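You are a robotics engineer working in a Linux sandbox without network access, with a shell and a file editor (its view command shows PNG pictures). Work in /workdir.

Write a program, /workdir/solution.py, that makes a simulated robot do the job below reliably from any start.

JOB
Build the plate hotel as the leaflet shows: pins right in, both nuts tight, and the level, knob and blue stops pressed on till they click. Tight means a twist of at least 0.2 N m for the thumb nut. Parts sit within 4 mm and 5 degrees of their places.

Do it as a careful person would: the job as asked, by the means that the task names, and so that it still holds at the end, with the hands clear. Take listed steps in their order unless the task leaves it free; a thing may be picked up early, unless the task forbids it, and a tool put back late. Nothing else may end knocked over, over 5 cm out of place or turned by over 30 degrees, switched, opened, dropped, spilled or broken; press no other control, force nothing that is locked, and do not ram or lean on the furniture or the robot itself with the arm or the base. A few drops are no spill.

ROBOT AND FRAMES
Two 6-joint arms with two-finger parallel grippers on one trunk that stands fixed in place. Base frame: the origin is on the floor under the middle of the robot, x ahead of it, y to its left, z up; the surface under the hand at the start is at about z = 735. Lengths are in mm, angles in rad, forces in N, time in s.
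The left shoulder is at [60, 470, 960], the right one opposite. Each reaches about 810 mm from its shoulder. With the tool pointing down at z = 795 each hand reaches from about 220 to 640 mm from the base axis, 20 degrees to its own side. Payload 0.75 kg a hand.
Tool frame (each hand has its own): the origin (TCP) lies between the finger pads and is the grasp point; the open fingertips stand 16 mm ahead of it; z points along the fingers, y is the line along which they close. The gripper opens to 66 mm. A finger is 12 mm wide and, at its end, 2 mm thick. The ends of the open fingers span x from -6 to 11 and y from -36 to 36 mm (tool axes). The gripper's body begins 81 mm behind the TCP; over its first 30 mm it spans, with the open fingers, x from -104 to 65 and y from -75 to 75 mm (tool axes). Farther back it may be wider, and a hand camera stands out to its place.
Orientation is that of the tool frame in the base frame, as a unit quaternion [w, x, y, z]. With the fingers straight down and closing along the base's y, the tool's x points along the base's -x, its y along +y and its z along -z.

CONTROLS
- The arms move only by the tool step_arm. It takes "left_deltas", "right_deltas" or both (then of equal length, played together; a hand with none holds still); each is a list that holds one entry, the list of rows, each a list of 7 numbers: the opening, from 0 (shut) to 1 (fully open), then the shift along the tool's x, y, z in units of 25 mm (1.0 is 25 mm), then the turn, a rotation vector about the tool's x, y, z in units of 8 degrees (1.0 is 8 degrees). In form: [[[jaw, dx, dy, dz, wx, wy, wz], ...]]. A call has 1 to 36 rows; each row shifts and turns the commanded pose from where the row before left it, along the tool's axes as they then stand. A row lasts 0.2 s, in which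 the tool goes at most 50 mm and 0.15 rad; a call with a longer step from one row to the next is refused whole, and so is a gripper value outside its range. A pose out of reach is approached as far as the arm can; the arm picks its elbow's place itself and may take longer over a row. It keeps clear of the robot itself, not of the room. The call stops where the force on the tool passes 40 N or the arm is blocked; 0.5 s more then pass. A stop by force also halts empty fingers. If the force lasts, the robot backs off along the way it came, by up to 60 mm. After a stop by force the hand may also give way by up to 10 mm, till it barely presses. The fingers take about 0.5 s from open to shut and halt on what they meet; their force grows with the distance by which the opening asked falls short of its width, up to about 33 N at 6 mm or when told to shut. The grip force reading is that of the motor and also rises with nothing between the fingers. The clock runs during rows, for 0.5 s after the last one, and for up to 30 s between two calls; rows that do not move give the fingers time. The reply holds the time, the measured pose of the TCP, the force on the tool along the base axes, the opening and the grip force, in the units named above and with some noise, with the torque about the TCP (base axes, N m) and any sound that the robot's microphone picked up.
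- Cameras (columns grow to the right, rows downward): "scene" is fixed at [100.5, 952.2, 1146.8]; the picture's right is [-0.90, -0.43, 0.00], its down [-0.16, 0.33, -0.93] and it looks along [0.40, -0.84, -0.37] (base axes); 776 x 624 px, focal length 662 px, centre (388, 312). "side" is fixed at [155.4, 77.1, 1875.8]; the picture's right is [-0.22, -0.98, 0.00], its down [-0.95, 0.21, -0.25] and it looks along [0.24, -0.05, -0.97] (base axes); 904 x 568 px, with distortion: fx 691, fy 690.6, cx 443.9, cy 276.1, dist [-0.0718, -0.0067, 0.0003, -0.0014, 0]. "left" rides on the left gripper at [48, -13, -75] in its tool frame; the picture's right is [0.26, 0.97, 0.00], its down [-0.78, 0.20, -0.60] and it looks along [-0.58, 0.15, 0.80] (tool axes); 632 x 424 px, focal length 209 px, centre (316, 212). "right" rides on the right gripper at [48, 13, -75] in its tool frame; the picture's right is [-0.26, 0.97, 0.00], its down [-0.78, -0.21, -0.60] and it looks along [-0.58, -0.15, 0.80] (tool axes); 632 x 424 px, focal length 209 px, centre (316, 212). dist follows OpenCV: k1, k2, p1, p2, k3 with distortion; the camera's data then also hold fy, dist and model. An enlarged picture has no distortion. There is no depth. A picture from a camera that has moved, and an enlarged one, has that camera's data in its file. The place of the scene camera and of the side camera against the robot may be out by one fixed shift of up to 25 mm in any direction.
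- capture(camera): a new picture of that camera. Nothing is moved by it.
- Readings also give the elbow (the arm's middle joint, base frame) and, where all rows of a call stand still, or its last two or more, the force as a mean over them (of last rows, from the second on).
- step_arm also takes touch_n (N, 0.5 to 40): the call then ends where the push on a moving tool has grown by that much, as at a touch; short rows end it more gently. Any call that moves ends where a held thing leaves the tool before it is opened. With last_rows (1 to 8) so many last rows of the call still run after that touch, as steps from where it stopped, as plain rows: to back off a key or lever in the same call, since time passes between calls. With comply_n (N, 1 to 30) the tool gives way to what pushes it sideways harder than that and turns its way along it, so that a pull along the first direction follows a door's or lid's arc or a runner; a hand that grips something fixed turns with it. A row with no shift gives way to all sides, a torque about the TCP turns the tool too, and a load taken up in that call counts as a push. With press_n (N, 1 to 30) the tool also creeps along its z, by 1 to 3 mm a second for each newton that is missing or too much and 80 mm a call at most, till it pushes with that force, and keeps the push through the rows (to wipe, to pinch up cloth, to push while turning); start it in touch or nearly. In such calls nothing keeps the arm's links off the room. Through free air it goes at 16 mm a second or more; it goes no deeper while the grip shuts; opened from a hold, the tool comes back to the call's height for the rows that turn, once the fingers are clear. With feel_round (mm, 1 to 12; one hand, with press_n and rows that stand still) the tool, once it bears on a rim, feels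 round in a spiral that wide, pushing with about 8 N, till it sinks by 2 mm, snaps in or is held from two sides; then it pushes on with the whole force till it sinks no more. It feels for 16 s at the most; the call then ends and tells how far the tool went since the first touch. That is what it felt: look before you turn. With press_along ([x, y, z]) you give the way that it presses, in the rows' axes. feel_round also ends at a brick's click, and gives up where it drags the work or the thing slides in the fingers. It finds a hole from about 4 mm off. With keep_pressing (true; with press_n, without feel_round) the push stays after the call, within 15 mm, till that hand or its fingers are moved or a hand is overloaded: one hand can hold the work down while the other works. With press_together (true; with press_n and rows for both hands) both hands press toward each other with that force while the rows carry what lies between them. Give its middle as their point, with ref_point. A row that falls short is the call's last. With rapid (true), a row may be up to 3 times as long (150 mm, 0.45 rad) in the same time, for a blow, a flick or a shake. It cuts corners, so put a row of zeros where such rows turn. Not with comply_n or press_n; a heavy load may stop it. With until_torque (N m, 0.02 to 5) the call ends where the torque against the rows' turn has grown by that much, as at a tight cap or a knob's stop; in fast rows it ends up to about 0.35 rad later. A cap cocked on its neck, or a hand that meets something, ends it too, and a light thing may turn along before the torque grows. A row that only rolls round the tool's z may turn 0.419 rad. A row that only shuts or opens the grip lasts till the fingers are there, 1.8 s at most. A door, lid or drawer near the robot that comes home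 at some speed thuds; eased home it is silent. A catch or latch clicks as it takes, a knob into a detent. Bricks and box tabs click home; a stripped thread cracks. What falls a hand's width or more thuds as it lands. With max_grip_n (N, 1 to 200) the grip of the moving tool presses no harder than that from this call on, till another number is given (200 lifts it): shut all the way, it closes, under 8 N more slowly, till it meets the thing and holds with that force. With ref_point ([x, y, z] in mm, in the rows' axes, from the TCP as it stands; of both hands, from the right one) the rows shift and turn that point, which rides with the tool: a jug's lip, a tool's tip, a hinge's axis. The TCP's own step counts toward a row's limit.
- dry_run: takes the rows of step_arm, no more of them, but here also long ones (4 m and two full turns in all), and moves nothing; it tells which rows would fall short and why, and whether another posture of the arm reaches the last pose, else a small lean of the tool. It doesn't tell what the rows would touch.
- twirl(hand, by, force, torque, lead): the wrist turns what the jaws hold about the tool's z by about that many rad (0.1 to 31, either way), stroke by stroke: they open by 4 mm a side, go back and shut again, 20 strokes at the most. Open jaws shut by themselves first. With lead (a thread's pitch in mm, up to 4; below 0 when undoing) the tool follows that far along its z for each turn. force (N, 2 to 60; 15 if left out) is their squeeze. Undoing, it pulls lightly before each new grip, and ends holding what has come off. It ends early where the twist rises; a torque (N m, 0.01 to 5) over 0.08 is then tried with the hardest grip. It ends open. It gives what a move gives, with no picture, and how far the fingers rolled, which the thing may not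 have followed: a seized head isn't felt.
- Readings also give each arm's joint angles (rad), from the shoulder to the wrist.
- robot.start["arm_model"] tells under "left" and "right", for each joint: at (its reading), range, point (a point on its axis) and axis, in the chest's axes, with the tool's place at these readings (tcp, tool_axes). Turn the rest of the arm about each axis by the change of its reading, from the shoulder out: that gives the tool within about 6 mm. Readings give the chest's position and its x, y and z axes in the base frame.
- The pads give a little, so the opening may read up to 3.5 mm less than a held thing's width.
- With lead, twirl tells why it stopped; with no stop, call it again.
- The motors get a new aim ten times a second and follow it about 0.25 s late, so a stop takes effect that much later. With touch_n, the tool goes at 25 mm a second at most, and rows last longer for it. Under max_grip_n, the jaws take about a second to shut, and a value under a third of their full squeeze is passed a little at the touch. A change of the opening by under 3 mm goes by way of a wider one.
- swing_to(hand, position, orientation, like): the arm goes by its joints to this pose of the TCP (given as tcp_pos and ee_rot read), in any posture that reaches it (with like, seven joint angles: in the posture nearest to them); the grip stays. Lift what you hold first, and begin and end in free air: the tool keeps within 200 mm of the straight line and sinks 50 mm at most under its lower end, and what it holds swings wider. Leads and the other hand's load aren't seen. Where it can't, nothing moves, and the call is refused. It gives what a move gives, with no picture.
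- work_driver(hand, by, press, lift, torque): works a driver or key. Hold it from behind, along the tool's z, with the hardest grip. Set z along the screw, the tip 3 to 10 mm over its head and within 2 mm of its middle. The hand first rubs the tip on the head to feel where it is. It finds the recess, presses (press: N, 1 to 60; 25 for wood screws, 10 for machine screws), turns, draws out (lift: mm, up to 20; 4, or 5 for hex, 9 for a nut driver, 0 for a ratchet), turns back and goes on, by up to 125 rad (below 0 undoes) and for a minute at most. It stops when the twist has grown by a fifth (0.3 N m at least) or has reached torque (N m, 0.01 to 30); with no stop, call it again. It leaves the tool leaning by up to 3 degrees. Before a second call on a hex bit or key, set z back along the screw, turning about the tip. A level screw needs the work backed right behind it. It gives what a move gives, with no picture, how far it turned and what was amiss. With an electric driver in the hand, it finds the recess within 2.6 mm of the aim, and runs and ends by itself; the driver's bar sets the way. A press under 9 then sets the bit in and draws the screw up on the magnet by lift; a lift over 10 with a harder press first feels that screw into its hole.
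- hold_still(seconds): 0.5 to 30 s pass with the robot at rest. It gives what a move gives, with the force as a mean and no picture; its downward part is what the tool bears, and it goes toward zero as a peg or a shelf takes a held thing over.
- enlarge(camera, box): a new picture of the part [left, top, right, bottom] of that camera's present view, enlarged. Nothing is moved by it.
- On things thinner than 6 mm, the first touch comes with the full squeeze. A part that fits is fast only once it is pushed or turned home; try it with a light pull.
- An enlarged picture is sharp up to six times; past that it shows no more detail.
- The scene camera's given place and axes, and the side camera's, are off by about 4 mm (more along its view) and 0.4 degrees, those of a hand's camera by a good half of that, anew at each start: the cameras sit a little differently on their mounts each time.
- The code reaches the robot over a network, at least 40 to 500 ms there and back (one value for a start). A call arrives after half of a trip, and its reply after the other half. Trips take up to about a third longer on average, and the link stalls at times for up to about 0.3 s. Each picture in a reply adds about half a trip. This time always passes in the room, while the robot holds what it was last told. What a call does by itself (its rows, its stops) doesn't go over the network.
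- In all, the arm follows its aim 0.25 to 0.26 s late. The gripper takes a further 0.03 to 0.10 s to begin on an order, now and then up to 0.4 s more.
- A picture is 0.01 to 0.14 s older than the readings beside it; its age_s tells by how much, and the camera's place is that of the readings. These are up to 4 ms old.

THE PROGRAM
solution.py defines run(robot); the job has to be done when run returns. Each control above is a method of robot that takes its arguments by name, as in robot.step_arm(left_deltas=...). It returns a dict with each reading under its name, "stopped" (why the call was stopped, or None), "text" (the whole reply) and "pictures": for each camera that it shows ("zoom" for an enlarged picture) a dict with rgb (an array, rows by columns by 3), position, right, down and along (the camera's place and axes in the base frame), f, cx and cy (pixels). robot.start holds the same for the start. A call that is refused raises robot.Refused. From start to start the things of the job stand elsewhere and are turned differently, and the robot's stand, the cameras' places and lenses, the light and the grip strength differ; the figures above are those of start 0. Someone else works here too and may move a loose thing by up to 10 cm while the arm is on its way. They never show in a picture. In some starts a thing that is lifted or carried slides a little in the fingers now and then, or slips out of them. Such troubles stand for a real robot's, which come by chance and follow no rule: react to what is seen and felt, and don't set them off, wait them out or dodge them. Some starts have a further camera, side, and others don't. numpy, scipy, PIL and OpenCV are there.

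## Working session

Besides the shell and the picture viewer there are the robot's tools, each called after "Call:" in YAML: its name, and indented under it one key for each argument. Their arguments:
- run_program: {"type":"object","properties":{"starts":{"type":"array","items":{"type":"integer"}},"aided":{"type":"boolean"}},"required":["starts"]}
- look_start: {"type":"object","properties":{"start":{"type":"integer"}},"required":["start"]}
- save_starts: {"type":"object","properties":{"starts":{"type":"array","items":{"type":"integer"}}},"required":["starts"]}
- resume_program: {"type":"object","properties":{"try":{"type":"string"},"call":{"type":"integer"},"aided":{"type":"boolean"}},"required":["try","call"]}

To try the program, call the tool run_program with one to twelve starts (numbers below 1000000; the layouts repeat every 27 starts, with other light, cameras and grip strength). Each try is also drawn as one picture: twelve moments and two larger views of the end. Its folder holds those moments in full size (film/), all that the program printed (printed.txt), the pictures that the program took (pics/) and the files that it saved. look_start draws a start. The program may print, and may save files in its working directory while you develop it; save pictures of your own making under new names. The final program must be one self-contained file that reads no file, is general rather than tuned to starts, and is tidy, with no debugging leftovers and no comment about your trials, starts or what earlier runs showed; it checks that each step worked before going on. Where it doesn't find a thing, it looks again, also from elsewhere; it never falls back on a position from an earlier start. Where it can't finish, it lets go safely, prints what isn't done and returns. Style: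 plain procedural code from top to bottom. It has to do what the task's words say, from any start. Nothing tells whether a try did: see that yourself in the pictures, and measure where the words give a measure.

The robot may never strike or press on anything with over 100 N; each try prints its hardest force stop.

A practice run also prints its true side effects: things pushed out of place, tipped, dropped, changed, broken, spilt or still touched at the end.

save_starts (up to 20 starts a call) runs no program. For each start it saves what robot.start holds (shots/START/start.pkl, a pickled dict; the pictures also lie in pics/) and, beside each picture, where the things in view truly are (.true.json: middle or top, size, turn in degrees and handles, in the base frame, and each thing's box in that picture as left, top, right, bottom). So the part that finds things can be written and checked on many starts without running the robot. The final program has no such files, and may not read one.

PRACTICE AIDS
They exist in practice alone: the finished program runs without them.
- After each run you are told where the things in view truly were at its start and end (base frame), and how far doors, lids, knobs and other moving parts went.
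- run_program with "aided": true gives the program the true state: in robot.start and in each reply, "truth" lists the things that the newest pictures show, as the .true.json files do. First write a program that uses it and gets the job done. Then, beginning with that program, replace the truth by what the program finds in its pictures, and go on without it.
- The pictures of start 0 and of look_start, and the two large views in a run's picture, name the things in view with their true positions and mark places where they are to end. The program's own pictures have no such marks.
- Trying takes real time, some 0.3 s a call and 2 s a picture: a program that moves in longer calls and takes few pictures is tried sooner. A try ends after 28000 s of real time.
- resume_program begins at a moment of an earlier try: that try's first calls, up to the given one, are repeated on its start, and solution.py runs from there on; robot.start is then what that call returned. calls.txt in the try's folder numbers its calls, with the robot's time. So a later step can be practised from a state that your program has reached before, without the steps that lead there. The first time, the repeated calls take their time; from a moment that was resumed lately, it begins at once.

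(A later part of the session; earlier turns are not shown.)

```bash
cd /workdir && cat src/k_work.py
```

```text
# ---------------------------------------------------------------- keeping track of things that stray

def look_over(arm, points, margin):
    """The camera's whole view and, if the points fill little of it, an enlargement of them."""
    part = frame_round(arm, points, margin)
    return [shoot(arm)] + ([] if part is None else [shoot(arm, part)])


def play_of(thing):
    """The covariance by which the thing may stray without being noticed."""
    if thing.parent is None:
        return spread_at(upright_frame(thing), [1.5, 1.5, 0.05, 0.001, 0.001, 0.015])
    if any(thing.parent is arm.tool for arm in room.arms):
        return spread_at(inv(thing.local) @ shift(PAD), [1.5, 0.1, 1.5, 0.006, 0.06, 0.006])
    spread = [0.3, 0.4, 0.2, 0.015, 0.008, 0.012] if thing.kind == "upright" else [0.4, 0.4, 0.6, 0.015, 0.015, 0.015]
    return spread_at(shift(leading_end(thing.kind)), spread)


def stray(thing, scale):
    """Lets the thing stray by so many times its play: from where it was, or about its home if it has one."""
    kept = 1
    if thing.built and thing.home is not None:
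        kept = np.sqrt(max(1 - scale ** 2, 0))
        thing.local = blend(thing.home, thing.local, kept)
    loosen(thing, play_of(thing) * scale ** 2, kept)


def belief():
    return room.cov.copy(), [t.local for t in room.things]


def believe(state):
    room.cov = state[0].copy()
    for thing, local in zip(room.things, state[1]):
        thing.local = local


def follow_up(arm, pictures, thing, least=0.6):
    """Observes a thing that may have strayed, and takes it to have strayed no more than it must."""
    before, fits = belief(), []
    for scale in (0.08, 1, 3.5):
        for loose in [t for t in room.things if rides_on(thing, t)]:
            stray(loose, scale)
        fit = fit_thing(arm, pictures, thing, thorough=scale > 1)
        fit.state = belief()
        believe(before)
        if fit.count < 12 and scale < 1:
            return None
        if fit.match >= least and fit.surprise < 25:
            fits.append(fit)
    for fit in fits:
        if fit.score + 4 > 0.96 * max(other.score for other in fits):
            believe(fit.state)
            correct(fit.H, fit.S, fit.change, fit.cov)
            return True
    return False


def lies_reversed(arm, pictures, thing):
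    """Whether a thing on the table fits the pictures better end for end; if so, that is taken in."""
    if thing.parent is not None or thing.kind not in ("nest", "upright", "pin"):
        return False
    before, fits = belief(), []
    for angle in 0, pi:
        T, middle = place(thing), shift(centre_of(thing))
        set_on_table(thing, middle @ pose(rot_z(angle)) @ inv(middle) @ T, 12)
        fits.append((fit_thing(arm, pictures, thing, thorough=True), belief()))
        believe(before)
    (straight, _), (fit, state) = fits
    if fit.match < 0.75 or fit.match < straight.match + 0.07:
        return False
    believe(state)
    correct(fit.H, fit.S, fit.change, fit.cov)
    return True


def look_at(arm, thing, margin=12):
    """Whether the thing shows about where and how it is believed to be; None if that is out of sight."""
    pictures = look_over(arm, apply(place(thing), skin_of(thing.shape)), margin)
    return follow_up(arm, pictures, thing) and not lies_reversed(arm, pictures, thing)


def look_again(arm, thing, middle=None):
    """Looks for a thing that has just been missed: where it was, then on the table round that."""
    middle = centre_of(thing) if middle is None else middle
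    for distance, leans in (200, (0, 15, 30, 45)), (330, (0, 15, 30)), (260, (30, 45)):
        if go_and_view(arm, middle, distance, leans):
            if thing in room.things and look_at(arm, thing):
                return True
            if not thing.built and thing in room.things:
                lose(thing)
            if thing in room.missing and find_in_view(arm, shoot_clear_half(arm), thing, (*middle[:2], 170)):
                return True
    if thing in room.things:
        lose(thing)
    return False


# ---------------------------------------------------------------- taking a part

def steer(arm, goal, point=PAD, tolerance=0.7, tries=3):
    """Brings the tool to the goal, till this point of it is within the tolerance."""
    for _ in range(tries):
        if norm(apply(goal, point) - apply(place(arm.tool), point)) > tolerance and not glide(arm, goal):
            return False
    return True


def holds(arm, width):
    return max(width - 5, 1.2) < arm.width < width + 4


def reach_for(arm, thing, grip, width, approach):
    """Comes by these joint angles and shuts the fingers on the thing. Backs away and looks if that fails."""
    arm.jaw = min(width + SPARE, OPEN)
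    if not travel(arm, approach):
        return False
    if look_at(arm, thing):
        goal = place(thing) @ grip
        if glide(arm, goal @ shift(0, 0, -12), 14) and steer(arm, goal, PAD, 1.2):
            set_jaw(arm, 0)
            if holds(arm, width):
                return True
        let_go(arm, width)
        if look_at(arm, thing):
            return False
    look_again(arm, thing)
    return False


def let_go(arm, width):
    """Opens the fingers, leaves what they held where it is and backs away."""
    set_jaw(arm, min(width + SPARE - 2, OPEN))
    T = place(arm.tool)
    return any(glide(arm, shift(0, 0, up) @ T @ shift(0, 0, -back))
               for back, up in ((50, 0), (30, 0), (20, 20), (0, 25)))


def grasp(plan, approach):
    """Grips the part where it is; the fingers centre and square it between them."""
    arm, part, grip = plan.arm, plan.part, plan.pick.symmetry @ plan.grip
    park(other_arm(arm))
    if not reach_for(arm, part, grip, plan.width, approach):
        return False
    if part.shape is TARGET_IN_HOLDER:
        add_thing("holder", None, place(part))
        part.shape = KINDS["target"].shape
    hand_over(part, arm.tool)
    part.built = False
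    pads = inv(part.local) @ shift(PAD)
    loosen(part, spread_at(pads, [0.3, 2.5, 0.3, 0.04, 0.01, 0.06]))
    measure(part, arm.tool, inv(grip), spread_at(pads, [30, 0.15, 30, 0.006, 1, 0.006]))
    return True


def take(plan):
    if not grasp(plan, plan.pick.path[1]):
        return False
    glide(plan.arm, shift(0, 0, 45) @ place(plan.arm.tool))
    if not look_at(plan.arm, plan.part, 8):
        set_jaw(plan.arm, 0, 3)
    return True


# ---------------------------------------------------------------- fitting a part

SNAP_FITS = "knob", "stop", "level"


def tool_at(plan, offset):
    """The tool's pose that holds the part at this offset from its seat."""
    return seat_pose(plan.seat) @ shift(offset) @ plan.put.symmetry @ inv(plan.part.local @ plan.pick.symmetry)


def offset_of(plan):
    """Where the part's leading end is, from where it belongs."""
    tip = leading_end(plan.part.kind)
    return apply(inv(seat_pose(plan.seat)) @ place(plan.part), tip) - tip


def still_out(plan):
    return -offset_of(plan) @ plan.seat.way


def way_in_hand(plan):
    return (inv(place(plan.arm.tool)) @ seat_pose(plan.seat))[:3, :3] @ plan.seat.way


def has_snapped():
    return max(room.heard.rfind("snap"), room.heard.rfind("click")) > room.heard.rfind("pop")


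def has_entered(plan):
    inside = still_out(plan) < plan.seat.depth - 3 and norm(np.cross(offset_of(plan), plan.seat.way)) < 6
    return inside or (plan.seat.kind in SNAP_FITS and has_snapped())


def is_home(plan):
    """Whether the part is right in and square; a long one must not be turned aside either."""
    kind, way = plan.seat.kind, plan.seat.way
    tilt = turn_vector(inv(seat_pose(plan.seat) @ plan.put.symmetry @ inv(plan.pick.symmetry)) @ place(plan.part))
    aside = {"nest": 2.3, "upright": 6, "bar": 6, "post": 6, "target": 6}.get(kind, 360)
    return (norm(offset_of(plan)) < 4 and still_out(plan) < 2.5
            and norm(np.cross(tilt, way)) < radians(6) and abs(tilt @ way) < radians(aside))


def look_at_fit(plan):
    """Looks at the part's leading end and at the mouth of its seat. False if either isn't there."""
    arm, part, seat = plan.arm, plan.part, plan.seat
    tip = leading_end(part.kind)
    points = [apply(place(part), tip), apply(seat_pose(seat), tip - seat.depth * seat.way)]
    pictures = look_over(arm, points, np.clip(norm(part.shape.hi - part.shape.lo) / 1.5, 22, 34))
    return False not in [follow_up(arm, pictures, thing) for thing in (part, seat.parent)]


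def search_pattern(way):
    """Offsets across the way, from the middle outward."""
    a, b = [axis for axis in np.eye(3) if axis @ way == 0]
    rings = (0, 2), (1.2, 5), (2.3, 5)
    return [r * (a * cos(2.4 * k + r) + b * sin(2.4 * k + r)) for r, count in rings for k in range(count)]


def sink_to_mouth(plan, aside):
    """Brings the part just short of the mouth in short steps, so that no joint turns back."""
    seat, corrections = plan.seat, 0
    for _ in range(6):
        above = still_out(plan) - seat.depth
        corrections += above < 4.5
        if corrections > 2 or (corrections and norm(np.cross(offset_of(plan) - aside, seat.way)) < 0.7):
            break
        height = min(above - 0.3, max(3.5, 0.55 * above))
        glide(plan.arm, tool_at(plan, aside - seat.way * (seat.depth + height)))


def enter(plan, aside, feel):
    """Tries to bring the part's leading end into the mouth of its seat, if need be by feel."""
    arm, seat = plan.arm, plan.seat
    glide(arm, tool_at(plan, aside - seat.way * (seat.depth + 11)))
    look_at_fit(plan)
    sink_to_mouth(plan, aside)
    if holds(arm, plan.width):
        bear_on(arm, line_to(arm, tool_at(plan, aside - seat.way * (seat.depth - 7)), 2.5) or [arm.q])
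        if not has_entered(plan):
            relax(arm)
            if feel:
                command(arm, [arm.aim], press_n=4, feel_round=4, press_along=way_in_hand(plan).tolist())
                stand_easy(arm)
        look_at_fit(plan)


def push_home(plan):
    """Slides the entered part to the end of its way and presses it there, a snap fit till it clicks."""
    arm, seat = plan.arm, plan.seat
    snaps = seat.kind in SNAP_FITS
    bear_on(arm, line_to(arm, tool_at(plan, seat.way * 2), 5) or [arm.q])
    for newtons in (8, 13, 18, 23, 27) if snaps else (seat.force,):
        if not (snaps and has_snapped()):
            force = way_in_hand(plan) * newtons
            press(arm, np.r_[force, np.cross(PAD, force)])
    relax(arm)
    look_at_fit(plan)
    return has_snapped() if snaps else is_home(plan)


def can_go_on(plan):
    """Whether the part is still held, and so that the hand can bring it home."""
    q = joints_for(plan.arm, tool_at(plan, 2 * plan.seat.way))
    return (holds(plan.arm, plan.width) and q is not None
            and gap(arm_bodies(plan.arm, q, plan.width)[2:4], all_but([plan.part]), 2) >= 2)


def insert(plan):
    """Brings the held part home from the stage, or from where it already is; else takes it back to the stage."""
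    arm, seat, room.heard = plan.arm, plan.seat, ""
    for count, aside in enumerate(search_pattern(seat.way)):
        if can_go_on(plan) and (count or not has_entered(plan)):
            enter(plan, aside, count % 2 and len(KINDS[seat.kind].turns) == 24)
        if not can_go_on(plan):
            break
        if has_entered(plan) and push_home(plan):
            return True
    if holds(arm, plan.width):
        for step in seat.way * min(still_out(plan) - seat.depth - 8, 0), seat.stage + seat.way * (seat.depth + 8):
            glide(arm, shift(seat_pose(seat)[:3, :3] @ step) @ place(arm.tool))
    return False


def carry(plan):
    """Takes the held part to the stage of its seat."""
    for _ in range(3):
        stage = joints_for(plan.arm, tool_at(plan, plan.seat.stage))
        if holds(plan.arm, plan.width) and stage is not None and travel(plan.arm, stage):
            return holds(plan.arm, plan.width)
    return False


def release(plan):
    """Leaves the part in its seat, and looks whether it stays there."""
    arm, part, seat = plan.arm, plan.part, plan.seat
    hand_over(part, seat.parent)
    part.built, part.plan = seat.parent is not None, plan
    home = seat.local @ plan.put.symmetry @ inv(plan.pick.symmetry)
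    if part.built:
        part.home = None if part.kind == "nut" else home
        loosen(part, play_of(part))
        measure(part, seat.parent, home, play_of(part))
    else:
        set_on_table(part, shift(*part.local[:2, 3] - home[:2, 3], 0) @ home, 3)
    let_go(arm, plan.width)
    part.fast = part.kind in SNAP_FITS and has_snapped()
    if not look_at(arm, part):
        look_again(arm, part)


def set_down(plan):
    """Lowers the held part onto its spot on the table."""
    arm, way = plan.arm, plan.seat.way
    look_at(arm, plan.part, 8)
    steer(arm, tool_at(plan, -4 * way))
    bear_on(arm, line_to(arm, tool_at(plan, 3 * way), 3) or [arm.q])
    relax(arm)
    release(plan)


def give_up(plan):
    """Gets rid of a part that did not go in: puts it on the table, or looks where it has fallen."""
    arm, part = plan.arm, plan.part
    if holds(arm, plan.width):
        room.letdowns += [plan.pick.poses[0], plan.put.poses[0]]
        held = Record(**{**vars(plan), "grip": inv(part.local @ plan.pick.symmetry), "total": 0})
        obstacles = gather(surroundings(arm))
        downs = filter(None, (with_put(held, spot, obstacles, 3) for spot in free_spots(part)))
        for down in itertools.islice(downs, 8):
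            if holds(arm, plan.width) and carry(down):
                return set_down(down)
    places = plan.pick.poses[0][:3, 3], centre_of(part)
    hand_over(part, None)
    lose(part)
    let_go(arm, plan.width)
    return any(look_again(arm, part, (*point[:2], TABLE)) for point in places)


def fit_in(plan):
    """Inserts the held part and lets go of it. One that slips there may have stayed in the seat."""
    if insert(plan) or not holds(plan.arm, plan.width):
        release(plan)
    else:
        give_up(plan)


def move_part(plan):
    """Takes a part to its seat, or to a spot on the table."""
    if not take(plan):
        room.letdowns.append(plan.pick.poses[0])
    elif not carry(plan):
        give_up(plan)
    elif plan.seat.parent is None:
        set_down(plan)
    elif look_at_fit(plan) or look_at_fit(plan):
        fit_in(plan)
    else:
        give_up(plan)
        look_again(plan.arm, things_of("foot")[0])


def press_in_again(part):
    """Grips a part that is in its seat and pushes it home once more."""
    plan = part.plan
    approach = joints_for(plan.arm, place(part) @ plan.pick.symmetry @ plan.grip @ shift(0, 0, -50))
    if approach is not None and grasp(plan, approach):
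        fit_in(plan)
```

```bash
cd /workdir && cat src/l_nut.py src/m_site.py src/z_run.py; cat dev/harness.py dev/dumps.py
```

```text
# ---------------------------------------------------------------- screwing a nut down
# The hand cannot reach the studs from straight above. It leans, and swings round the stud in strokes.

NUT_DOWN, NUT_WIDTH, PITCH, TIGHT = 195.2, 26, 1.0, 0.27


def stroke_for(arm, stud, grip, obstacles):
    """The longest run of clockwise turns of this grip about the stud that the arm can swing through."""
    best, run, last = [], [], None
    for angle in -np.arange(80) * radians(7.5):
        q = joints_for(arm, stud @ pose(rot_z(angle)) @ grip)
        if q is not None:
            bodies = arm_bodies(arm, q, NUT_WIDTH + SPARE)
            if awkwardness(q) > 0.7 or gap(bodies[2:4], obstacles, 12) < 12 or gap(bodies[:2], obstacles, 1) < 1:
                q = None
        if q is None or (run and np.abs(q - last).max() > 0.3):
            run = []
        if q is not None:
            run, last = run + [angle], q
        best = max(best, run[:20], key=len)
    return best


def plan_stroke(nut):
    """The arm, the grip and the turns that give the longest stroke."""
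    stud = place(nut.parent) @ shift(0, 0, NUT_DOWN)
    obstacles = all_but([nut])
    return max((Record(arm=arm, grip=grip, turns=stroke_for(arm, stud, grip, obstacles))
                for arm in room.arms for grip, _ in grips_of("nut") if lean_of(grip) < radians(48)),
               key=lambda stroke: len(stroke.turns) - lean_of(stroke.grip))


def swing(stroke, nut, turns, lower=0):
    """The joint angles for these turns of the grip about the stud; the last step is slowed."""
    stud = place(nut.parent) @ shift(0, 0, nut.local[2, 3] - lower)
    turns = [*turns[:-1], *np.interp([0.55, 0.85, 1], [0, 1], turns[-2:])]
    path = [joints_for(stroke.arm, stud @ pose(rot_z(angle)) @ stroke.grip) for angle in turns]
    return [q for q in path if q is not None] or [stroke.arm.q]


def height_of_nut(arm, nut):
    """Looks at the nut. Returns how far it stands above the tie bar, or None if it is not on the stud."""
    pictures = look_over(arm, [centre_of(nut)], 35)
    loosen(nut, np.diag([0, 0, 0.4, 0, 0, 0]))
    seen = [follow_up(arm, pictures, thing) for thing in (things_of("bar", True)[0], nut.parent, nut)]
    return nut.local[2, 3] - NUT_DOWN if seen[2] else None


def screw_down(nut):
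    """Turns the nut till it sits on the bar and twice in a row resists with the tight torque."""
    stroke = plan_stroke(nut)
    arm, turns, stalls, height = stroke.arm, stroke.turns, 0, None
    park(other_arm(arm))
    arm.jaw = NUT_WIDTH + SPARE
    if len(turns) < 5 or not (travel(arm, swing(stroke, nut, turns[1::-1], -22)[-1])):
        return False
    height_of_nut(arm, nut)
    glide(arm, true_pose(arm, swing(stroke, nut, turns[1::-1])[-1]))
    for count in range(int(16 * pi / PITCH / (turns[0] - turns[-1])) + 15):
        if count % 5 == 0 or stalls or height is None:
            height = height_of_nut(arm, nut)
        steer(arm, true_pose(arm, swing(stroke, nut, turns[1::-1])[-1]), PAD, 2.5, 2)
        set_jaw(arm, 0)
        before, gripped = place(arm.tool), holds(arm, NUT_WIDTH)
        steps = np.arange(turns[0], turns[-1], -0.04)[1:25] if stalls else turns[1:]
        free = not gripped or bear_on(arm, swing(stroke, nut, steps, 1.5), until_torque=TIGHT)
        turned = norm(turn_vector(inv(before) @ place(arm.tool)))
        nut.local[2, 3] = max(NUT_DOWN, nut.local[2, 3] - PITCH * turned / (2 * pi))
        stalls = 0 if free else stalls + 1
        set_jaw(arm, NUT_WIDTH + SPARE)
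        if not gripped or (stalls > 1 and height is not None and height < 1.8) or stalls > 5:
            break
        back = [angle for angle in turns[::-1] if turns[0] - angle < turned - 0.05]
        follow(arm, swing(stroke, nut, [turns[0] - turned] + back + turns[:1] * (not back)))
    let_go(arm, NUT_WIDTH)
    nut.fast = gripped and 1 < stalls <= 5
# ---------------------------------------------------------------- making room
# The hands can build the hotel only with its front toward them, and cannot reach behind its tower.

SITE = pose(rot_z(-pi / 2), (440, -30, TABLE))
LAG = 0.11
PLATE = make_shape([box(-165, 165, -100, 100, 0, 55, 8)])
TOWER = make_shape([box(-90, 90, 55, 95, 0, 240, 8)])
SHELVES = make_shape([box(-110, 110, -105, 55, 0, 165, 8)])


def stands_well(foot):
    miss = twist_of(inv(SITE) @ place(foot))
    return abs(miss[0]) < 75 and -60 < miss[1] < 35 and abs(miss[5]) < 0.12


def way_of(foot):
    """The poses by which the foot is drawn near, then to the middle, and then turned.

    The turn ends LAG beyond the site, since the soft arms trail by that much.
    """
    T, way = place(foot), []
    beyond = SITE @ pose(rot_z(np.copysign(LAG, yaw_of(inv(T) @ SITE))))
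    stops = [T, pose(T[:3, :3], (SITE[0, 3], *T[1:3, 3])), pose(T[:3, :3], (*SITE[:2, 3], T[2, 3])), SITE, beyond]
    for A, B in zip(stops, stops[1:]) if not stands_well(foot) else ():
        move = twist_of(inv(A) @ B)
        count = int(max(norm(move[:3]) / 15, norm(move[3:]) / 0.1))
        way += [blend(A, B, (k + 1) / count) for k in range(count)]
    return way


def loose_parts():
    """The parts that may be moved about on the table, the largest first."""
    return sorted((t for t in room.things if t.kind in KIT and t.kind not in ("foot", "leaflet", "target")
                   and t.parent is None), key=lambda t: -np.prod(t.shape.hi - t.shape.lo))


def can_be_taken(part, site):
    """Whether a hand that reaches the part's seat will get at the part when its turn comes."""
    hands = {"post": ["right"], "level": ["left"]}.get(part.kind, ["left", "right"])
    built = {"upright": [], **dict.fromkeys(("pin", "bar", "nut", "knob"), [TOWER])}.get(part.kind, [TOWER, SHELVES])
    obstacles = gather([(shape, site) for shape in [KINDS["foot"].shape] + built]
                       + [body_of(t) for t in room.things if t.kind in ("stand", "leaflet", "target")])
    return any(plan.arm.name in hands for plan in all_picks(part, obstacles, 2.7))


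def put_aside(part, lies_badly):
    """Takes the part to a free spot where it does not lie badly. False if there is no way to."""
    obstacles = all_but([part])
    picks = by_cost(all_picks(part, obstacles))
    spots = (spot for spot in free_spots(part) if picks and not lies_badly(lying_at(part, spot)))
    plans = filter(None, (complete(picks, with_put, spot, obstacles) for spot in itertools.islice(spots, 150)))
    plans = by_cost(itertools.islice(plans, 3))
    if plans:
        move_part(plans[0])
    return bool(plans)


def clear_around(parts):
    """Moves one neighbour away from these parts."""
    near = gather([body_of(part) for part in parts])

    def distance(other):
        return gap([body_of(other)], near, 90)
    return any(put_aside(other, lambda t: distance(t) < 90)
               for other in sorted(loose_parts(), key=distance) if other not in parts and distance(other) < 90)


def hauls_for(arm, foot, way):
    """The grips on the foot by which the arm can follow the start of the way."""
    found = []
    for grip, width in grips_of("foot"):
        path = []
        for T in [place(foot) @ grip @ shift(0, 0, -BACK_OFF)] + [T @ grip for T in [place(foot)] + way[:12]]:
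            q = joints_for(arm, T)
            if q is None or awkwardness(q) > 0.9 or (path and np.abs(q - path[-1]).max() > 0.6):
                break
            path.append(q)
        if len(path) > 2 and lean_of(grip) < radians(55):
            found.append(Record(arm=arm, grip=grip, width=width, path=path, point=apply(grip, PAD)))
    return found


def plan_haul(foot, way, obstacles):
    """A grip for each hand, far apart, with which both follow the way for long; or none."""
    def merit(pair):
        lever = min(norm(pair[0].point - pair[1].point), 220)
        shallow = sum(hand.point[2] < 22 for hand in pair)
        return min(len(hand.path) - 2 for hand in pair) * lever ** 2 * (lever > 100) / (
            1 + 3 * shallow + sum(0.3 * lean_of(hand.grip) ** 2 for hand in pair))

    def is_clear(pair):
        for angles in zip(*[hand.path for hand in pair]):
            left, right = [arm_bodies(hand.arm, q, hand.width + SPARE) for hand, q in zip(pair, angles)]
            if gap(left, gather(right), 25) < 25 or gap(left[:4] + right[:4], obstacles, 8) < 8:
                return False
        return True
    pairs = sorted(itertools.product(*[hauls_for(arm, foot, way) for arm in room.arms]), key=merit, reverse=True)
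    return next((pair for pair in pairs if merit(pair) > 0 and is_clear(pair)), ())


def haul(foot, hands):
    """Grips the foot with both hands and slides it over the table."""
    holding = []
    for hand in hands:
        if reach_for(hand.arm, foot, hand.grip, hand.width, hand.path[0]):
            holding.append(hand)
    if len(holding) == 2:
        count = min(len(hand.path) for hand in hands)
        paths = [np.linspace(a, b, 3)[1:] for hand in hands
                 for a, b in zip([hand.arm.q] + hand.path[2:count], hand.path[2:count])]
        play([(hand.arm, aims_for(hand.arm, path)) for hand, path in zip(hands, np.reshape(paths, (2, -1, 6)))])
        for hand in hands:
            relax(hand.arm)
        now, own = [apply(place(hand.arm.tool), PAD) for hand in hands], [hand.point for hand in hands]
        R = rot_z(np.arctan2(*(now[1] - now[0])[1::-1]) - np.arctan2(*(own[1] - own[0])[1::-1]))
        set_on_table(foot, pose(R, (*(np.mean(now, 0) - R @ np.mean(own, 0))[:2], TABLE)), 5)
    for hand in holding:
        let_go(hand.arm, hand.width)
    if not look_at(hands[0].arm, foot):
        look_again(hands[0].arm, foot)


def make_room(foot):
    """Brings the foot to where it can be worked on, and first every part out of its way and into reach."""
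    def lies_badly(part, margin=22):
        return gap([body_of(part)], swept, margin) < margin or not can_be_taken(part, SITE if way else place(foot))
    for _ in range(45):
        if not look_for(["foot"]):
            return False
        way = way_of(foot)
        hands = plan_haul(foot, way, all_but([foot]))
        wanted = hands or plan_haul(foot, way, all_but([foot] + loose_parts()))
        swept = gather([(PLATE, T) for T in way] + [body for hand in wanted for q in hand.path
                                                    for body in arm_bodies(hand.arm, q, hand.width + SPARE)[:4]])
        if not any(put_aside(part, lies_badly) for part in loose_parts() if lies_badly(part, 8)):
            if not hands:
                break
            haul(foot, hands)
    return stands_well(foot)
# ---------------------------------------------------------------- the job

def set_up(robot):
    vars(room).update(robot=robot, cov=np.zeros((0, 0)), nodes=[], things=[], missing=[], heard="", letdowns=[],
                      chance=np.random.RandomState(0), verbose=0)
    stand = add_thing("stand", None, np.eye(4), [0.1, 0.1, 12, 0.002, 0.002, 0.001])
    room.arms = [add_arm(name, stand, robot.start) for name in ("left", "right")]
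    for arm in room.arms:
        calibrate_camera(arm, make_picture(robot.start["pictures"][arm.name]))
    for kind, count in KIT.items():
        for _ in range(count):
            lose(add_thing(kind, None, np.eye(4)))
    next(t for t in room.missing if t.kind == "target").shape = TARGET_IN_HOLDER


def part_in(seat):
    return next((t for t in things_of(seat.kind, True)
                 if t.parent is seat.parent and norm(t.local[:3, 3] - seat.local[:3, 3]) < 25), None)


def is_done(part):
    """Whether a part that has been put in needs no more work."""
    return part.fast if part.kind in ("nut", *SNAP_FITS) else is_home(part.plan)


def fill(seats):
    """Fits a part into each of the seats. Returns whether that worked."""
    kind = seats[0].kind
    for _ in range(8 * len(seats)):
        unfinished = [part for part in map(part_in, seats) if part and not is_done(part)]
        empty = [seat for seat in seats if not part_in(seat)]
        if unfinished:
            (screw_down if kind == "nut" else press_in_again)(unfinished[0])
        elif empty:
            look_for([kind, "foot"])
            plan = things_of("foot") and things_of(kind) and plan_next(things_of(kind), empty)
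            if plan:
                move_part(plan)
            elif not (things_of("foot") and things_of(kind) and clear_around(things_of(kind))):
                return False
        else:
            return True
    return False


def steps():
    """The leaflet's steps: for each a name and the seats to fill."""
    foot = things_of("foot")[0]
    yield "uprights", [make_seat("upright", foot, (x, 75.8, 14), 40, 8) for x in (-60, 60)]
    pins = [make_seat("pin", foot, (x, 61.8, 34), 29, 8, EY) for x in (-60, 60)]
    yield "pins", pins
    yield "tie bar", [make_seat("bar", foot, (0, 75.8, 199.2), 23, 5)]
    uprights = things_of("upright", True)
    yield "thumb nuts", [make_seat("nut", upright, (0, 0, NUT_DOWN + 6.8), 6, 3) for upright in uprights]
    yield "knob", [make_seat("knob", things_of("bar", True)[0], (0, 0, 10), 12, 20)]
    for pin in things_of("pin", True):
        press_in_again(pin)
    yield "pins", pins
    for name, height in ("lower", 49.9), ("upper", 120.2):
        nests = [make_seat("nest", u, (0, -93.1, height), 21.8, 4, aside=-25 * EY) for u in uprights]
        yield name + " nests", nests
        yield name + " stops", [make_seat("stop", part_in(nest), (0, -74.6, 29.8), 10, 20) for nest in nests]
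        yield name + " nests", nests
    yield "post", [make_seat("post", foot, (138, -59.8, 14), 16, 10)]
    yield "level", [make_seat("level", foot, (-135.3, -59.8, 14), 6, 20)]
    yield "camera target", [make_seat("target", things_of("post", True)[0], (0, 0, 44), 14, 4)]


def build():
    if not (things_of("foot") and make_room(things_of("foot")[0])):
        print("Not done: the foot could not be found or brought into reach, and nothing is built.")
        return
    for name, seats in steps():
        if not fill(seats):
            print("Not done:", name, "and the steps after it.")
            return


def run(robot):
    set_up(robot)
    survey()
    build()
    for arm in room.arms:
        park(arm)
# ================= development harness
import pickle as _pk, time as _time, os as _os, re as _re, sys as _sys
np.set_printoptions(precision=2,suppress=True,linewidth=250)
class _Bot:
    def __init__(s,r,n=0): s.r=r;s.n=n;s.start=r.start;s.Refused=r.Refused;s.t=0;s.last=None
    def __getattr__(s,k):
        f=getattr(s.r,k)
        def g(**kw):
            if k=='step_arm': _maybe_drop(kw)
            o=f(**kw);s.truth=o.get('truth') or getattr(s,'truth',None);s.n+=1;s.t=o.get('clock',s.t)
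            if k not in('capture','enlarge'):
                s.last=o
                extra=[l for l in o['text'].split('\n') if l.strip() and not _re.match(r'(clock|left_|right_|chest|stops so far|(left|right) joints allow)',l)]
                if o.get('stopped') or extra: LOG('   reply',[e.replace('; the commanded pose is now the measured one','')[:90] for e in extra] or o.get('stopped'))
            return o
        return g
_drop={};_rs=np.random.RandomState(int(_time.time()*1e3)%2**31)
def _maybe_drop(kw):
    """Opens the fingers for a moment at a random row of a carry, to practise what follows a drop."""
    fr=_sys._getframe(2);names=[]
    while fr: names.append(fr.f_code.co_name);fr=fr.f_back
    if not _drop.get('armed') or not ('carry' in names or ('take' in names and 'grasp' not in names and _rs.rand()<0.25)): return
    for arm in room.arms:
        rows=kw.get(arm.name+'_deltas',[[]])[0]
        if len(rows)>4 and load_of(arm):
            k=_rs.randint(2,len(rows)-1) if 'carry' in names else len(rows)-2
            for r in rows[k:k+2]: r[0]=min(1,(arm.width+7)/OPEN)
            del rows[k+3:]
            rows+=[[0.,0,0,0,0,0,0]]*min(3,36-len(rows));_drop.clear();_drop['done']=arm;LOG('TEST DROP',load_of(arm)[0].kind,'row',k,'in',[n for n in names if n in('carry','take')])
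_tr0=take_reply
def take_reply(reply):
    if _drop.pop('done',None): reply['stopped']='test drop'
    return _tr0(reply)
def SHOT(tag,arm,pictures,**more):
    import copy
    shapes=[(t,t.shape) for t in room.things+room.missing]
    for t,_ in shapes: t.shape='T' if t.shape is TARGET_IN_HOLDER else None
    _os.makedirs('dumps',exist_ok=True)
    _pk.dump(dict(room={k:v for k,v in vars(room).items() if k!='robot'},arm=arm.name,truth=getattr(room.robot,'truth',None),pictures=[(cv2.imencode('.png',p.rgb)[1],p.f,p.centre) for p in pictures],**more),open(f'dumps/{room.robot.n:04d}_{tag}.pkl','wb'))
    for t,s in shapes: t.shape=s
_logf=None;_depth=[0];_ims=[]
def LOG(*a):
    global _logf
    if _logf is None: _logf=open('log.txt','a')
    print(f'[{room.robot.n} {room.robot.t:.0f}]',' '*_depth[0],*a,file=_logf,flush=True)
def CK(tag=''):
    d={k:v for k,v in vars(room).items() if k!='robot'}
    _pk.dump(d,open(f'ck_{room.robot.n}.pkl','wb'));LOG('CHECKPOINT',room.robot.n,tag)
def _wrap(name,pre=None,post=None):
    f=globals().get(name)
    if f is None: return
    def g(*a,**k):
        c=pre(*a,**k) if pre else None
        _depth[0]+=1
        try: r=f(*a,**k)
        finally: _depth[0]-=1
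        if post: post(r,c,*a,**k)
        return r
    globals()[name]=g
def _draw(arm,p,things):
    im=(255*(p.rgb/255.)**0.75).astype(np.uint8).copy();c=place(arm.camera)
    for t in things:
        T=inv(c)@place(t);S=edges_in_view([p],[(t.shape,np.eye(4))],T,blockers_for(arm,t,c),7)
        if len(S):
            w=edge_equations([p],S,T,1)[2]
            for u,ww in zip(project(p,apply(T,S[:,:3])),w): cv2.circle(im,(int(u[0]*8),int(u[1]*8)),7,(0,255,0) if ww>0.4 else (255,0,0),-1,cv2.LINE_AA,3)
    return im
_seen={}
def _post_fu(r,c,arm,pictures,thing,*a,**k):
    Z=inv(c)@relative(thing,arm.camera)[0];m=middle_of(thing.shape)
    f=_lastfits[-3:]
    LOG('see',thing.kind,r,'moved',(place(thing)[:3,:3]@(apply(Z,m)-m)).round(1),round(np.degrees(norm(turn_vector(Z))),1),'n',f[0].count,' '.join(f'{x.match:.2f}/{x.score:.0f}/{x.surprise:.0f}' for x in f));_lastfits.clear()
    n=room.robot.n
    if _seen.get('n')!=n: _seen.update(n=n,things=[])
    _seen['things'].append(thing)
    if thing.kind in DUMP:
        _os.makedirs('obs',exist_ok=True);p=pictures[-1]
        _pk.dump((cv2.imencode('.png',p.rgb)[1],p.f,p.centre,relative(thing,arm.camera)[0],[(next((k for k in KINDS if KINDS[k].shape is s),-1 if s is FINGERS[-1] else 1 if s is FINGERS[1] else None),T,m) for s,T,m in blockers_for(arm,thing,place(arm.camera))],r),open(f'obs/{thing.kind}_{n:04d}.pkl','wb'))
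    if OVERLAYS:
        _os.makedirs('ov',exist_ok=True)
        cv2.imwrite(f'ov/{n:04d}.jpg',np.hstack([_draw(arm,p,_seen['things']) for p in pictures])[...,::-1],[1,88])
_lastfits=[]
def _showplan(plan):
    f=lambda o:f"lean {np.degrees(lean_of(o.poses[0])):.0f} az {np.degrees(np.arctan2(o.poses[0][1,2],o.poses[0][0,2])):.0f} cam {'low' if o.poses[0][2,0]<0 else 'top'} c {o.cost:.1f}+{o.total-o.cost:.1f}"
    return f"{plan.part.kind}@{centre_of(plan.part)[:2].round()} {plan.arm.name} -> {seat_pose(plan.seat)[:3,3].round()} | pick {f(plan.pick)} | put {f(plan.put)} | total {plan.total:.1f}"
_cur={}
def _off():
    p=_cur.get('plan')
    return (f'off {offset_of(p).round(1)} rot {np.degrees(turn_vector(inv(seat_pose(p.seat)@p.put.symmetry)@place(p.part)@p.pick.symmetry)).round(1)} w {p.arm.width:.1f} F {np.array(room.robot.last[p.arm.name+"_force"]).round()} Mz {room.robot.last[p.arm.name+"_moment"][2]}' if p and p.part.parent is p.arm.tool and norm(offset_of(p))<100 else '')
def _post_follow(r,c,arm,path):
    a,b=true_pose(arm,path[-1]),place(arm.tool)
    LOG('follow',arm.name[0],'' if r else 'STOPPED',len(path),'miss',(b[:3,3]-a[:3,3]).round(1),_off())
    _pk.dump((arm.name,c,path,arm.q,arm.strain,room.robot.last[arm.name+'_force'],room.robot.last[arm.name+'_moment'],room.robot.t,[t.kind for t in load_of(arm)]),open('moves.pkl','ab'))
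def instrument():
    _wrap('fit_thing',None,lambda r,c,*a,**k:_lastfits.append(r))
    _wrap('follow_up',lambda arm,p,t,*a,**k:relative(t,arm.camera)[0],_post_fu)
    _wrap('plan_next',lambda *a:(CK(a[0][0].kind),_time.process_time())[1],lambda r,c,*a:(LOG('PLAN',r and _showplan(r),f'{_time.process_time()-c:.1f}s'),_cur.update(plan=r)))
    _wrap('move_part',lambda p:(p.seat.parent is None and 'put_aside' in [_sys._getframe(k).f_code.co_name for k in(2,3)] and (CK('aside'),LOG('PLAN ASIDE',_showplan(p))),_cur.update(plan=p)))
    _wrap('haul',lambda f,h:(CK('haul'),LOG('HAUL from',place(f)[:2,3].round(),np.degrees(yaw_of(place(f))).round(),[(x.point[:2].round(),len(x.path)-2,np.degrees(lean_of(x.grip)).round()) for x in h])),lambda r,c,f,h:LOG('HAULED to',place(f)[:2,3].round(),np.degrees(yaw_of(place(f))).round()))
    _wrap('play',None,lambda r,c,m,**k:len(m)>1 and LOG('play',r,[(np.array(room.robot.last[a.name+'_force']).round(),(place(a.tool)[:3,3]-true_pose(a,a.goal)[:3,3]).round(),a.width) for a,_ in m]))
    _wrap('plan_stroke',lambda n:CK('screw'),lambda r,c,n:LOG('STROKE',r.arm.name,len(r.turns),np.degrees(lean_of(r.grip))))
    _wrap('press_in_again',lambda p:(CK('again'),_cur.update(plan=getattr(p,'plan',None))))
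    _wrap('follow',lambda arm,p:(arm.q,arm.aim-arm.q),_post_follow)
    for n in ('bear_on','press','relax','set_jaw'): _wrap(n,None,lambda r,c,arm,*a,n=n,**k:_sys._getframe(2).f_code.co_name in('follow','relax') or LOG(n,r,f'w {arm.width:.1f}',_off()))
    for n in ('take','grasp','carry','insert','push_home','look_for','look_again','survey','screw_down','height_of_nut','give_up','press_in_again','is_done','release'): _wrap(n,None,lambda r,c,*a,n=n,**k:LOG(n.upper(),r))
    for n in ('travel','glide'): _wrap(n,None,lambda r,c,*a,n=n,**k:r or LOG(n,'FAILED'))
    _wrap('study',None,lambda r,c,*a:LOG('study missing',[t.kind for t in room.missing]))
_s0=steps;UPTO=99
def steps():
    for k,s in enumerate(_s0()):
        if k>=UPTO: return
        yield s
_run0=run
def run(robot):
    import traceback
    instrument();bot=_Bot(robot)
    try:
        if RESUME:
            vars(room).update(_pk.load(open(RESUME,'rb')));bot.n=int(_re.findall(r'ck_(\d+)',RESUME)[0]);room.robot=bot
            for a in room.arms:
                if not hasattr(a,'goal'):
                    sg,bd=sag_and_band(a.q);a.strain=np.clip((a.lead-np.array([0, -15.5, -7, 0, 0, 0]) / 1e3)/a.band,-1,1);a.goal=a.q;a.aim=a.q+sg+bd*a.strain
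            for t in room.things+room.missing:
                t.shape=TARGET_IN_HOLDER if t.kind=='target' and len(t.shape.corners)>1 else KINDS[t.kind].shape
            q0=[a.q for a in room.arms];take_reply(robot.start)
            for a,q in zip(room.arms,q0):
                if np.abs(a.q-q).max()>0.012: LOG('RESUME DIFFERS',a.name,a.q-q);stand_easy(a)
            EXPERIMENT()
        else:
            room.robot=bot;_run0(bot)
    except SystemExit: pass
    except Exception: print(traceback.format_exc()[-900:])
    CK('end');print('calls',bot.n,'t',round(bot.t),'built',sum(t.built for t in room.things))
EXPERIMENT=lambda:build()
DUMP=();RESUME=None;OVERLAYS=True
exec(open('/workdir/dev/dims2.py').read())
NAMES={'hotel foot':'foot','slotted upright':'upright','locking pin':'pin','plate nest':'nest','tie bar':'bar','target post':'post','camera target':'target','thumb nut':'nut','plate stop':'stop'}
def load_dump(f):
    d=pickle.load(open(f,'rb'));vars(room).update(d['room'])
    for t in room.things+room.missing: t.shape=TARGET_IN_HOLDER if isinstance(t.shape,str) else KINDS[t.kind].shape
    room.things[:]=[t for t in room.things if not getattr(t,'ghost',0)]
    arm=next(a for a in room.arms if a.name==d['arm'])
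    pics=[make_picture(dict(rgb=cv2.imdecode(png,1),f=fl,cx=c[0]+.5,cy=c[1]+.5,right=EX,down=EY,along=EZ,position=(0,0,0))) for png,fl,c in d['pictures']]
    return d,arm,pics
```

```bash
cd /workdir && cat dev/dims2.py dev/load.py dev/x_drop.py dev/x_drop2.py dev/mk.sh dev/sub.py; nproc; python - <<'E'
import pickle
c=pickle.load(open('data/cases.pkl','rb'))
for k,v in c.items(): print(k,len(v))
print(c['stop'][0])
print(c['knob'][0])
E
```

```text
exec(open('dev/load.py').read())
def rawpic(f):
    d=json.load(open(f+'.json'));d['rgb']=cv2.imread(f+'.png')[...,::-1].copy();return d
def loadck(f):
    vars(room).update(pickle.load(open('runs/'+f,'rb')))
def vis(shape,p,T,bl):
    eye=inv(T)[:3,3];S=facing_edges(shape,eye);X=apply(T,S[:,:3])
    own=sight_blocked(shape,eye,S[:,:3])
    keep=in_picture(p,X)&~(own&(S[:,12:13]!=np.arange(own.shape[1]))).any(1)&unhidden(X,bl)
    return S,keep
def refine(m,D,obs,fixed=(),iters=(4,3,2,2,1.5,1.5,1,1,1),sd=1.5,ps=(3,3,3,.02,.02,.02)):
    D=dict(D);D0=dict(D);keys=[k for k in D if k not in fixed]
    O=[[o[0],o[1],o[1],o[2] if len(o)>2 else ()] for o in obs]
    for w0 in iters:
        s0=make_shape(m(Record(**D)));sk=[]
        for k in keys:
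            s=make_shape(m(Record(**{**D,k:D[k]+1e-4})))
            if len(s.all_samples)!=len(s0.all_samples): s=make_shape(m(Record(**{**D,k:D[k]-1e-4})));s.sg=-1
            else: s.sg=1
            s.samples=s.all_samples[s0.kept];sk.append(s)
        H=np.eye(len(keys))/sd**2;g=-np.array([D[k]-D0[k] for k in keys])/sd**2;back=[]
        for o in O:
            p,T,T0,bl=o;width=w0*max(1,p.f/norm(T[:3,3])/4)
            S,keep=vis(s0,p,T,bl);eye=inv(T)[:3,3]
            dP=np.zeros((len(S),3,len(keys)))
            for j,s in enumerate(sk):
                S2=facing_edges(s,eye)
                if len(S2)==len(S): dP[:,:,j]=(S2[:,:3]-S[:,:3])/1e-4*s.sg
            S=S[keep];dP=dP[keep]
            R=np.c_[S[:,:6],S[:,13],np.zeros((len(S),2))]
            J,miss,wt,us=edge_equations([p],R,T,width)
            Jd=np.einsum('ni,nik->nk',J[:,:3],dP);w=wt/(1.5*width)**2
            Bp=np.diag(1/np.array(ps)**2)
            A=(J.T*w)@J+Bp;B=(J.T*w)@Jd;b=J.T@(w*miss)-Bp@twist_of(inv(T0)@T)
            H+=(Jd.T*w)@Jd-B.T@inv(A)@B;g+=Jd.T@(w*miss)-B.T@inv(A)@b;back.append((A,B,b,(wt>0.4).mean()))
        x=np.linalg.solve(H,g)
        for k,v in zip(keys,x): D[k]+=v
        for o,(A,B,b,_) in zip(O,back): o[1]=o[1]@twist_pose(np.linalg.solve(A,b-B@x))
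    sig=np.sqrt(np.diag(inv(H)))
    print(' '.join(f'{k}={D[k]:.1f}({s:.1f})' for k,s in zip(keys,sig)),np.array([b[3] for b in back]))
    for o in O: print('  moved',twist_of(inv(o[2])@o[1]))
    s=make_shape(m(Record(**D)))
    return [draw([o[0]],[([(s,np.eye(4))],o[1],o[3])],s=1) for o in O]

def loadobs(pat):
    out=[]
    for f in sorted(glob.glob('runs/'+pat)):
        png,fl,c,Z,bl,r=pickle.load(open(f,'rb'))
        p=make_picture(dict(rgb=cv2.imdecode(png,1),f=fl,cx=c[0]+.5,cy=c[1]+.5,right=EX,down=EY,along=EZ,position=(0,0,0)))
        out.append((p,Z,[(KINDS[k].shape if isinstance(k,str) else FINGERS[k],T,m) for k,T,m in bl if k is not None],f))
    return out
import sys,glob,pickle,time,json,os
sys.path.insert(0,'/workdir/dev')
for _f in sorted(glob.glob('/workdir/src/*.py')): exec(compile(open(_f).read(),_f,'exec'))
exec(open('/workdir/dev/draw.py').read())
from mont import mont
np.set_printoptions(precision=2,suppress=True,linewidth=200)

OVERLAYS=False
def press_in_again(p): pass
def CK(tag=''): pass
def build():
    for kind in ('level','knob','stop','nut'):
        part=min(things_of(kind),key=lambda t:centre_of(t)[0]);arm=room.arms[int(centre_of(part)[1]<0)];park(other_arm(arm))
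        for lean in (20,45,60,70):
            if go_and_view(arm,centre_of(part),140,(lean,)):
                ps=look_over(arm,[centre_of(part)],28);follow_up(arm,ps,part);SHOT('geo_'+kind,arm,ps,part=room.things.index(part))
    for name,seats in steps():
        for seat in seats:
            if part_in(seat): continue
            kind=seat.kind
            plan=things_of(kind) and plan_next(things_of(kind),[seat])
            if plan:
                _drop['armed']=1
                if take(plan):
                    arm,part=plan.arm,plan.part
                    if _drop: carry(plan)
                    if not holds(arm,plan.width):
                        at=centre_of(part);hand_over(part,None);lose(part);let_go(arm,plan.width);LOG('DROPPED',kind,at.round())
                        for distance,leans in (330,(0,15,30)),(230,(15,30,45)):
                            if go_and_view(arm,(*at[:2],TABLE),distance,leans): SHOT('drop_'+kind,arm,shoot_clear_half(arm),at=at)
                    else: give_up(plan)
                _drop.clear()
            ghost=add_thing(kind,seat.parent,seat.local);ghost.built=ghost.ghost=True

OVERLAYS=False
def press_in_again(p): pass
def CK(tag=''): pass
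def build():
    for kind in ():
        part=min(things_of(kind),key=lambda t:centre_of(t)[0]);arm=room.arms[int(centre_of(part)[1]<0)];park(other_arm(arm))
        for lean in (20,45,60,70):
            if go_and_view(arm,centre_of(part),140,(lean,)):
                ps=look_over(arm,[centre_of(part)],28);follow_up(arm,ps,part);SHOT('geo_'+kind,arm,ps,part=room.things.index(part))
    for name,seats in steps():
        for seat in seats:
            if part_in(seat): continue
            kind=seat.kind
            plan=kind in ('nest','stop','post','level','target') and things_of(kind) and plan_next(things_of(kind),[seat])
            if plan:
                _drop['armed']=1
                if take(plan):
                    arm,part=plan.arm,plan.part
                    if _drop: carry(plan)
                    if not holds(arm,plan.width):
                        at=centre_of(part);hand_over(part,None);lose(part);let_go(arm,plan.width);LOG('DROPPED',kind,at.round())
                        for distance,leans in (330,(0,15,30)),(230,(15,30,45)):
                            if go_and_view(arm,(*at[:2],TABLE),distance,leans): SHOT('drop_'+kind,arm,shoot_clear_half(arm),at=at)
                    else: give_up(plan)
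                _drop.clear()
            ghost=add_thing(kind,seat.parent,seat.local);ghost.built=ghost.ghost=True
#!/bin/bash
# usage: dev/mk.sh [checkpoint.pkl] [extra python text]
cd /workdir
echo "RESUME=$( [ -n "$1" ] && echo "'/workdir/runs/$1'" || echo None )" > /tmp/cfg.py
echo "$2" >> /tmp/cfg.py
python dev/build.py dev/harness.py /tmp/cfg.py
def sub(f,a,b,n=1):
    f='/workdir/'+(f if '/' in f else 'src/'+f+'.py')
    s=open(f).read(); assert a in s,(f,a); open(f,'w').write(s.replace(a,b) if n==0 else s.replace(a,b,n))
def redef(f,name,new):
    import re
    f='/workdir/'+(f if '/' in f else 'src/'+f+'.py')
    s=open(f).read(); m=re.search(r'^def '+name+r'\(.*?(?=^\n\n(?:\S)|\Z)',s,re.S|re.M); assert m,(f,name)
    open(f,'w').write(s[:m.start()]+(new.strip('\n')+'\n' if new else '')+s[m.end()+(0 if new else 2):])
2
upright 11
pin 12
bar 6
nut 12
knob 6
nest 23
stop 23
post 6
level 6
target 6
{'at': array([ 550.35858549, -177.74673233,  926.62646009]), 'files': ['runs/033_start12/dumps/0099_drop_stop.pkl', 'runs/033_start12/dumps/0102_drop_stop.pkl'], 'truth': [{'name': 'hotel foot', 'centre': [455.0, -30.0, 762.0], 'size': [330.0, 200.0, 54.0], 'yaw': -90.0, 'tilt': 0, 'foot_top_z': [735.0, 789.0]}, {'name': 'slotted upright', 'centre': [479.0, 314.0, 747.0], 'size': [50.0, 23.0, 208.0], 'yaw': -5.0, 'tilt': 90, 'foot_top_z': [735.0, 758.0]}, {'name': 'locking pin', 'centre': [305.0, 98.0, 743.0], 'size': [18.0, 16.0, 59.0], 'yaw': -104.0, 'tilt': 90, 'foot_top_z': [735.0, 751.0]}, {'name': 'plate nest', 'centre': [338.0, 230.0, 755.0], 'size': [94.0, 171.0, 40.0], 'yaw': -88.0, 'tilt': 0, 'foot_top_z': [735.0, 775.0]}, {'name': 'plate nest', 'centre': [391.0, 278.0, 778.0], 'size': [94.0, 171.0, 40.0], 'yaw': -58.0, 'tilt': 6, 'foot_top_z': [749.0, 806.0]},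 {'name': 'slotted upright', 'centre': [481.0, -322.0, 747.0], 'size': [50.0, 23.0, 208.0], 'yaw': 178.0, 'tilt': 90, 'foot_top_z': [735.0, 758.0]}, {'name': 'locking pin', 'centre': [275.0, -133.0, 743.0], 'size': [18.0, 16.0, 59.0], 'yaw': -90.0, 'tilt': 90, 'foot_top_z': [735.0, 751.0]}, {'name': 'plate nest', 'centre': [351.0, -269.0, 755.0], 'size': [94.0, 171.0, 40.0], 'yaw': -87.0, 'tilt': 0, 'foot_top_z': [735.0, 775.0]}, {'name': 'plate nest', 'centre': [292.0, -430.0, 755.0], 'size': [94.0, 171.0, 40.0], 'yaw': 178.0, 'tilt': 0, 'foot_top_z': [735.0, 775.0]}, {'name': 'tie bar', 'centre': [263.0, -19.0, 746.0], 'size': [170.0, 26.0, 22.0], 'yaw': -85.0, 'tilt': 0, 'foot_top_z': [735.0, 757.0]}, {'name': 'target post', 'centre': [402.0, -420.0, 764.0], 'size': [53.0, 24.0, 58.0], 'yaw': 155.0, 'tilt': 0, 'foot_top_z': [735.0, 793.0]}, {'name': 'camera target', 'centre': [647.0, -467.0, 771.0], 'size': [46.0, 4.0, 60.0], 'yaw': 5.0, 'tilt': 0, 'foot_top_z': [741.0, 801.0]}, {'name': 'thumb nut', 'centre': [615.0, 110.0, 744.0], 'size': [26.0, 26.0, 18.0], 'yaw': 113.0, 'tilt': 0, 'foot_top_z': [735.0, 753.0]}, {'name': 'plate stop', 'centre': [618.0, 286.0, 744.0], 'size': [18.0, 18.0, 18.0], 'yaw': -31.0, 'tilt': 0, 'foot_top_z': [735.0, 753.0]}, {'name': 'plate stop', 'centre': [617.0, 322.0, 744.0], 'size': [18.0, 18.0, 18.0], 'yaw': -51.0, 'tilt': 0, 'foot_top_z': [735.0, 753.0]}, {'name': 'thumb nut', 'centre': [669.0, -188.0, 744.0], 'size': [26.0, 26.0, 18.0], 'yaw': 73.0, 'tilt': 0, 'foot_top_z': [735.0, 753.0]}], 'true': {'name': 'plate stop', 'centre': [618.0, 286.0, 744.0], 'size': [18.0, 18.0, 18.0], 'yaw': -31.0, 'tilt': 0, 'foot_top_z': [735.0, 753.0]}}
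{'at': array([ 552.14131678,   51.83515492, 1044.00057804]), 'files': ['runs/032_start12/dumps/0207_drop_knob.pkl', 'runs/032_start12/dumps/0210_drop_knob.pkl'], 'truth': [{'name': 'hotel foot', 'centre': [455.0, -30.0, 762.0], 'size': [330.0, 200.0, 54.0], 'yaw': -90.0, 'tilt': 0, 'foot_top_z': [735.0, 789.0]}, {'name': 'slotted upright', 'centre': [474.0, 315.0, 747.0], 'size': [50.0, 23.0, 208.0], 'yaw': -6.0, 'tilt': 90, 'foot_top_z': [735.0, 758.0]}, {'name': 'locking pin', 'centre': [339.0, 92.0, 743.0], 'size': [18.0, 16.0, 59.0], 'yaw': 170.0, 'tilt': 90, 'foot_top_z': [731.0, 755.0]}, {'name': 'plate nest', 'centre': [338.0, 230.0, 755.0], 'size': [94.0, 171.0, 40.0], 'yaw': -88.0, 'tilt': 0, 'foot_top_z': [735.0, 775.0]}, {'name': 'plate nest', 'centre': [326.0, 394.0, 755.0], 'size': [94.0, 171.0, 40.0], 'yaw': -41.0, 'tilt': 0, 'foot_top_z': [735.0, 775.0]}, {'name': 'slotted upright', 'centre': [483.0, -322.0, 747.0], 'size': [50.0, 23.0, 208.0], 'yaw': 179.0, 'tilt': 90, 'foot_top_z': [735.0, 758.0]}, {'name': 'locking pin', 'centre': [591.0, -335.0, 743.0], 'size': [18.0, 16.0, 59.0], 'yaw': 135.0, 'tilt': 90, 'foot_top_z': [731.0, 755.0]}, {'name': 'plate nest', 'centre': [351.0, -269.0, 755.0], 'size': [94.0, 171.0, 40.0], 'yaw': -87.0, 'tilt': 0, 'foot_top_z': [735.0, 775.0]}, {'name': 'plate nest', 'centre': [292.0, -430.0, 755.0], 'size': [94.0, 171.0, 40.0], 'yaw': 177.0, 'tilt': 0, 'foot_top_z': [735.0, 775.0]}, {'name': 'tie bar', 'centre': [365.0, 50.0, 760.0], 'size': [170.0, 26.0, 22.0], 'yaw': -82.0, 'tilt': 0, 'foot_top_z': [749.0, 771.0]}, {'name': 'target post', 'centre': [402.0, -420.0, 764.0], 'size': [53.0, 24.0, 58.0], 'yaw': 155.0, 'tilt': 0, 'foot_top_z': [735.0, 793.0]}, {'name': 'camera target', 'centre': [647.0, -467.0, 771.0], 'size':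 [46.0, 4.0, 60.0], 'yaw': 5.0, 'tilt': 0, 'foot_top_z': [741.0, 801.0]}, {'name': 'thumb nut', 'centre': [623.0, 112.0, 744.0], 'size': [26.0, 26.0, 18.0], 'yaw': 22.0, 'tilt': 180, 'foot_top_z': [735.0, 753.0]}, {'name': 'plate stop', 'centre': [567.0, 212.0, 744.0], 'size': [18.0, 18.0, 18.0], 'yaw': -19.0, 'tilt': 0, 'foot_top_z': [735.0, 753.0]}, {'name': 'plate stop', 'centre': [617.0, 322.0, 744.0], 'size': [18.0, 18.0, 18.0], 'yaw': -51.0, 'tilt': 0, 'foot_top_z': [735.0, 753.0]}, {'name': 'thumb nut', 'centre': [669.0, -188.0, 744.0], 'size': [26.0, 26.0, 18.0], 'yaw': 73.0, 'tilt': 0, 'foot_top_z': [735.0, 753.0]}], 'true': None}
```

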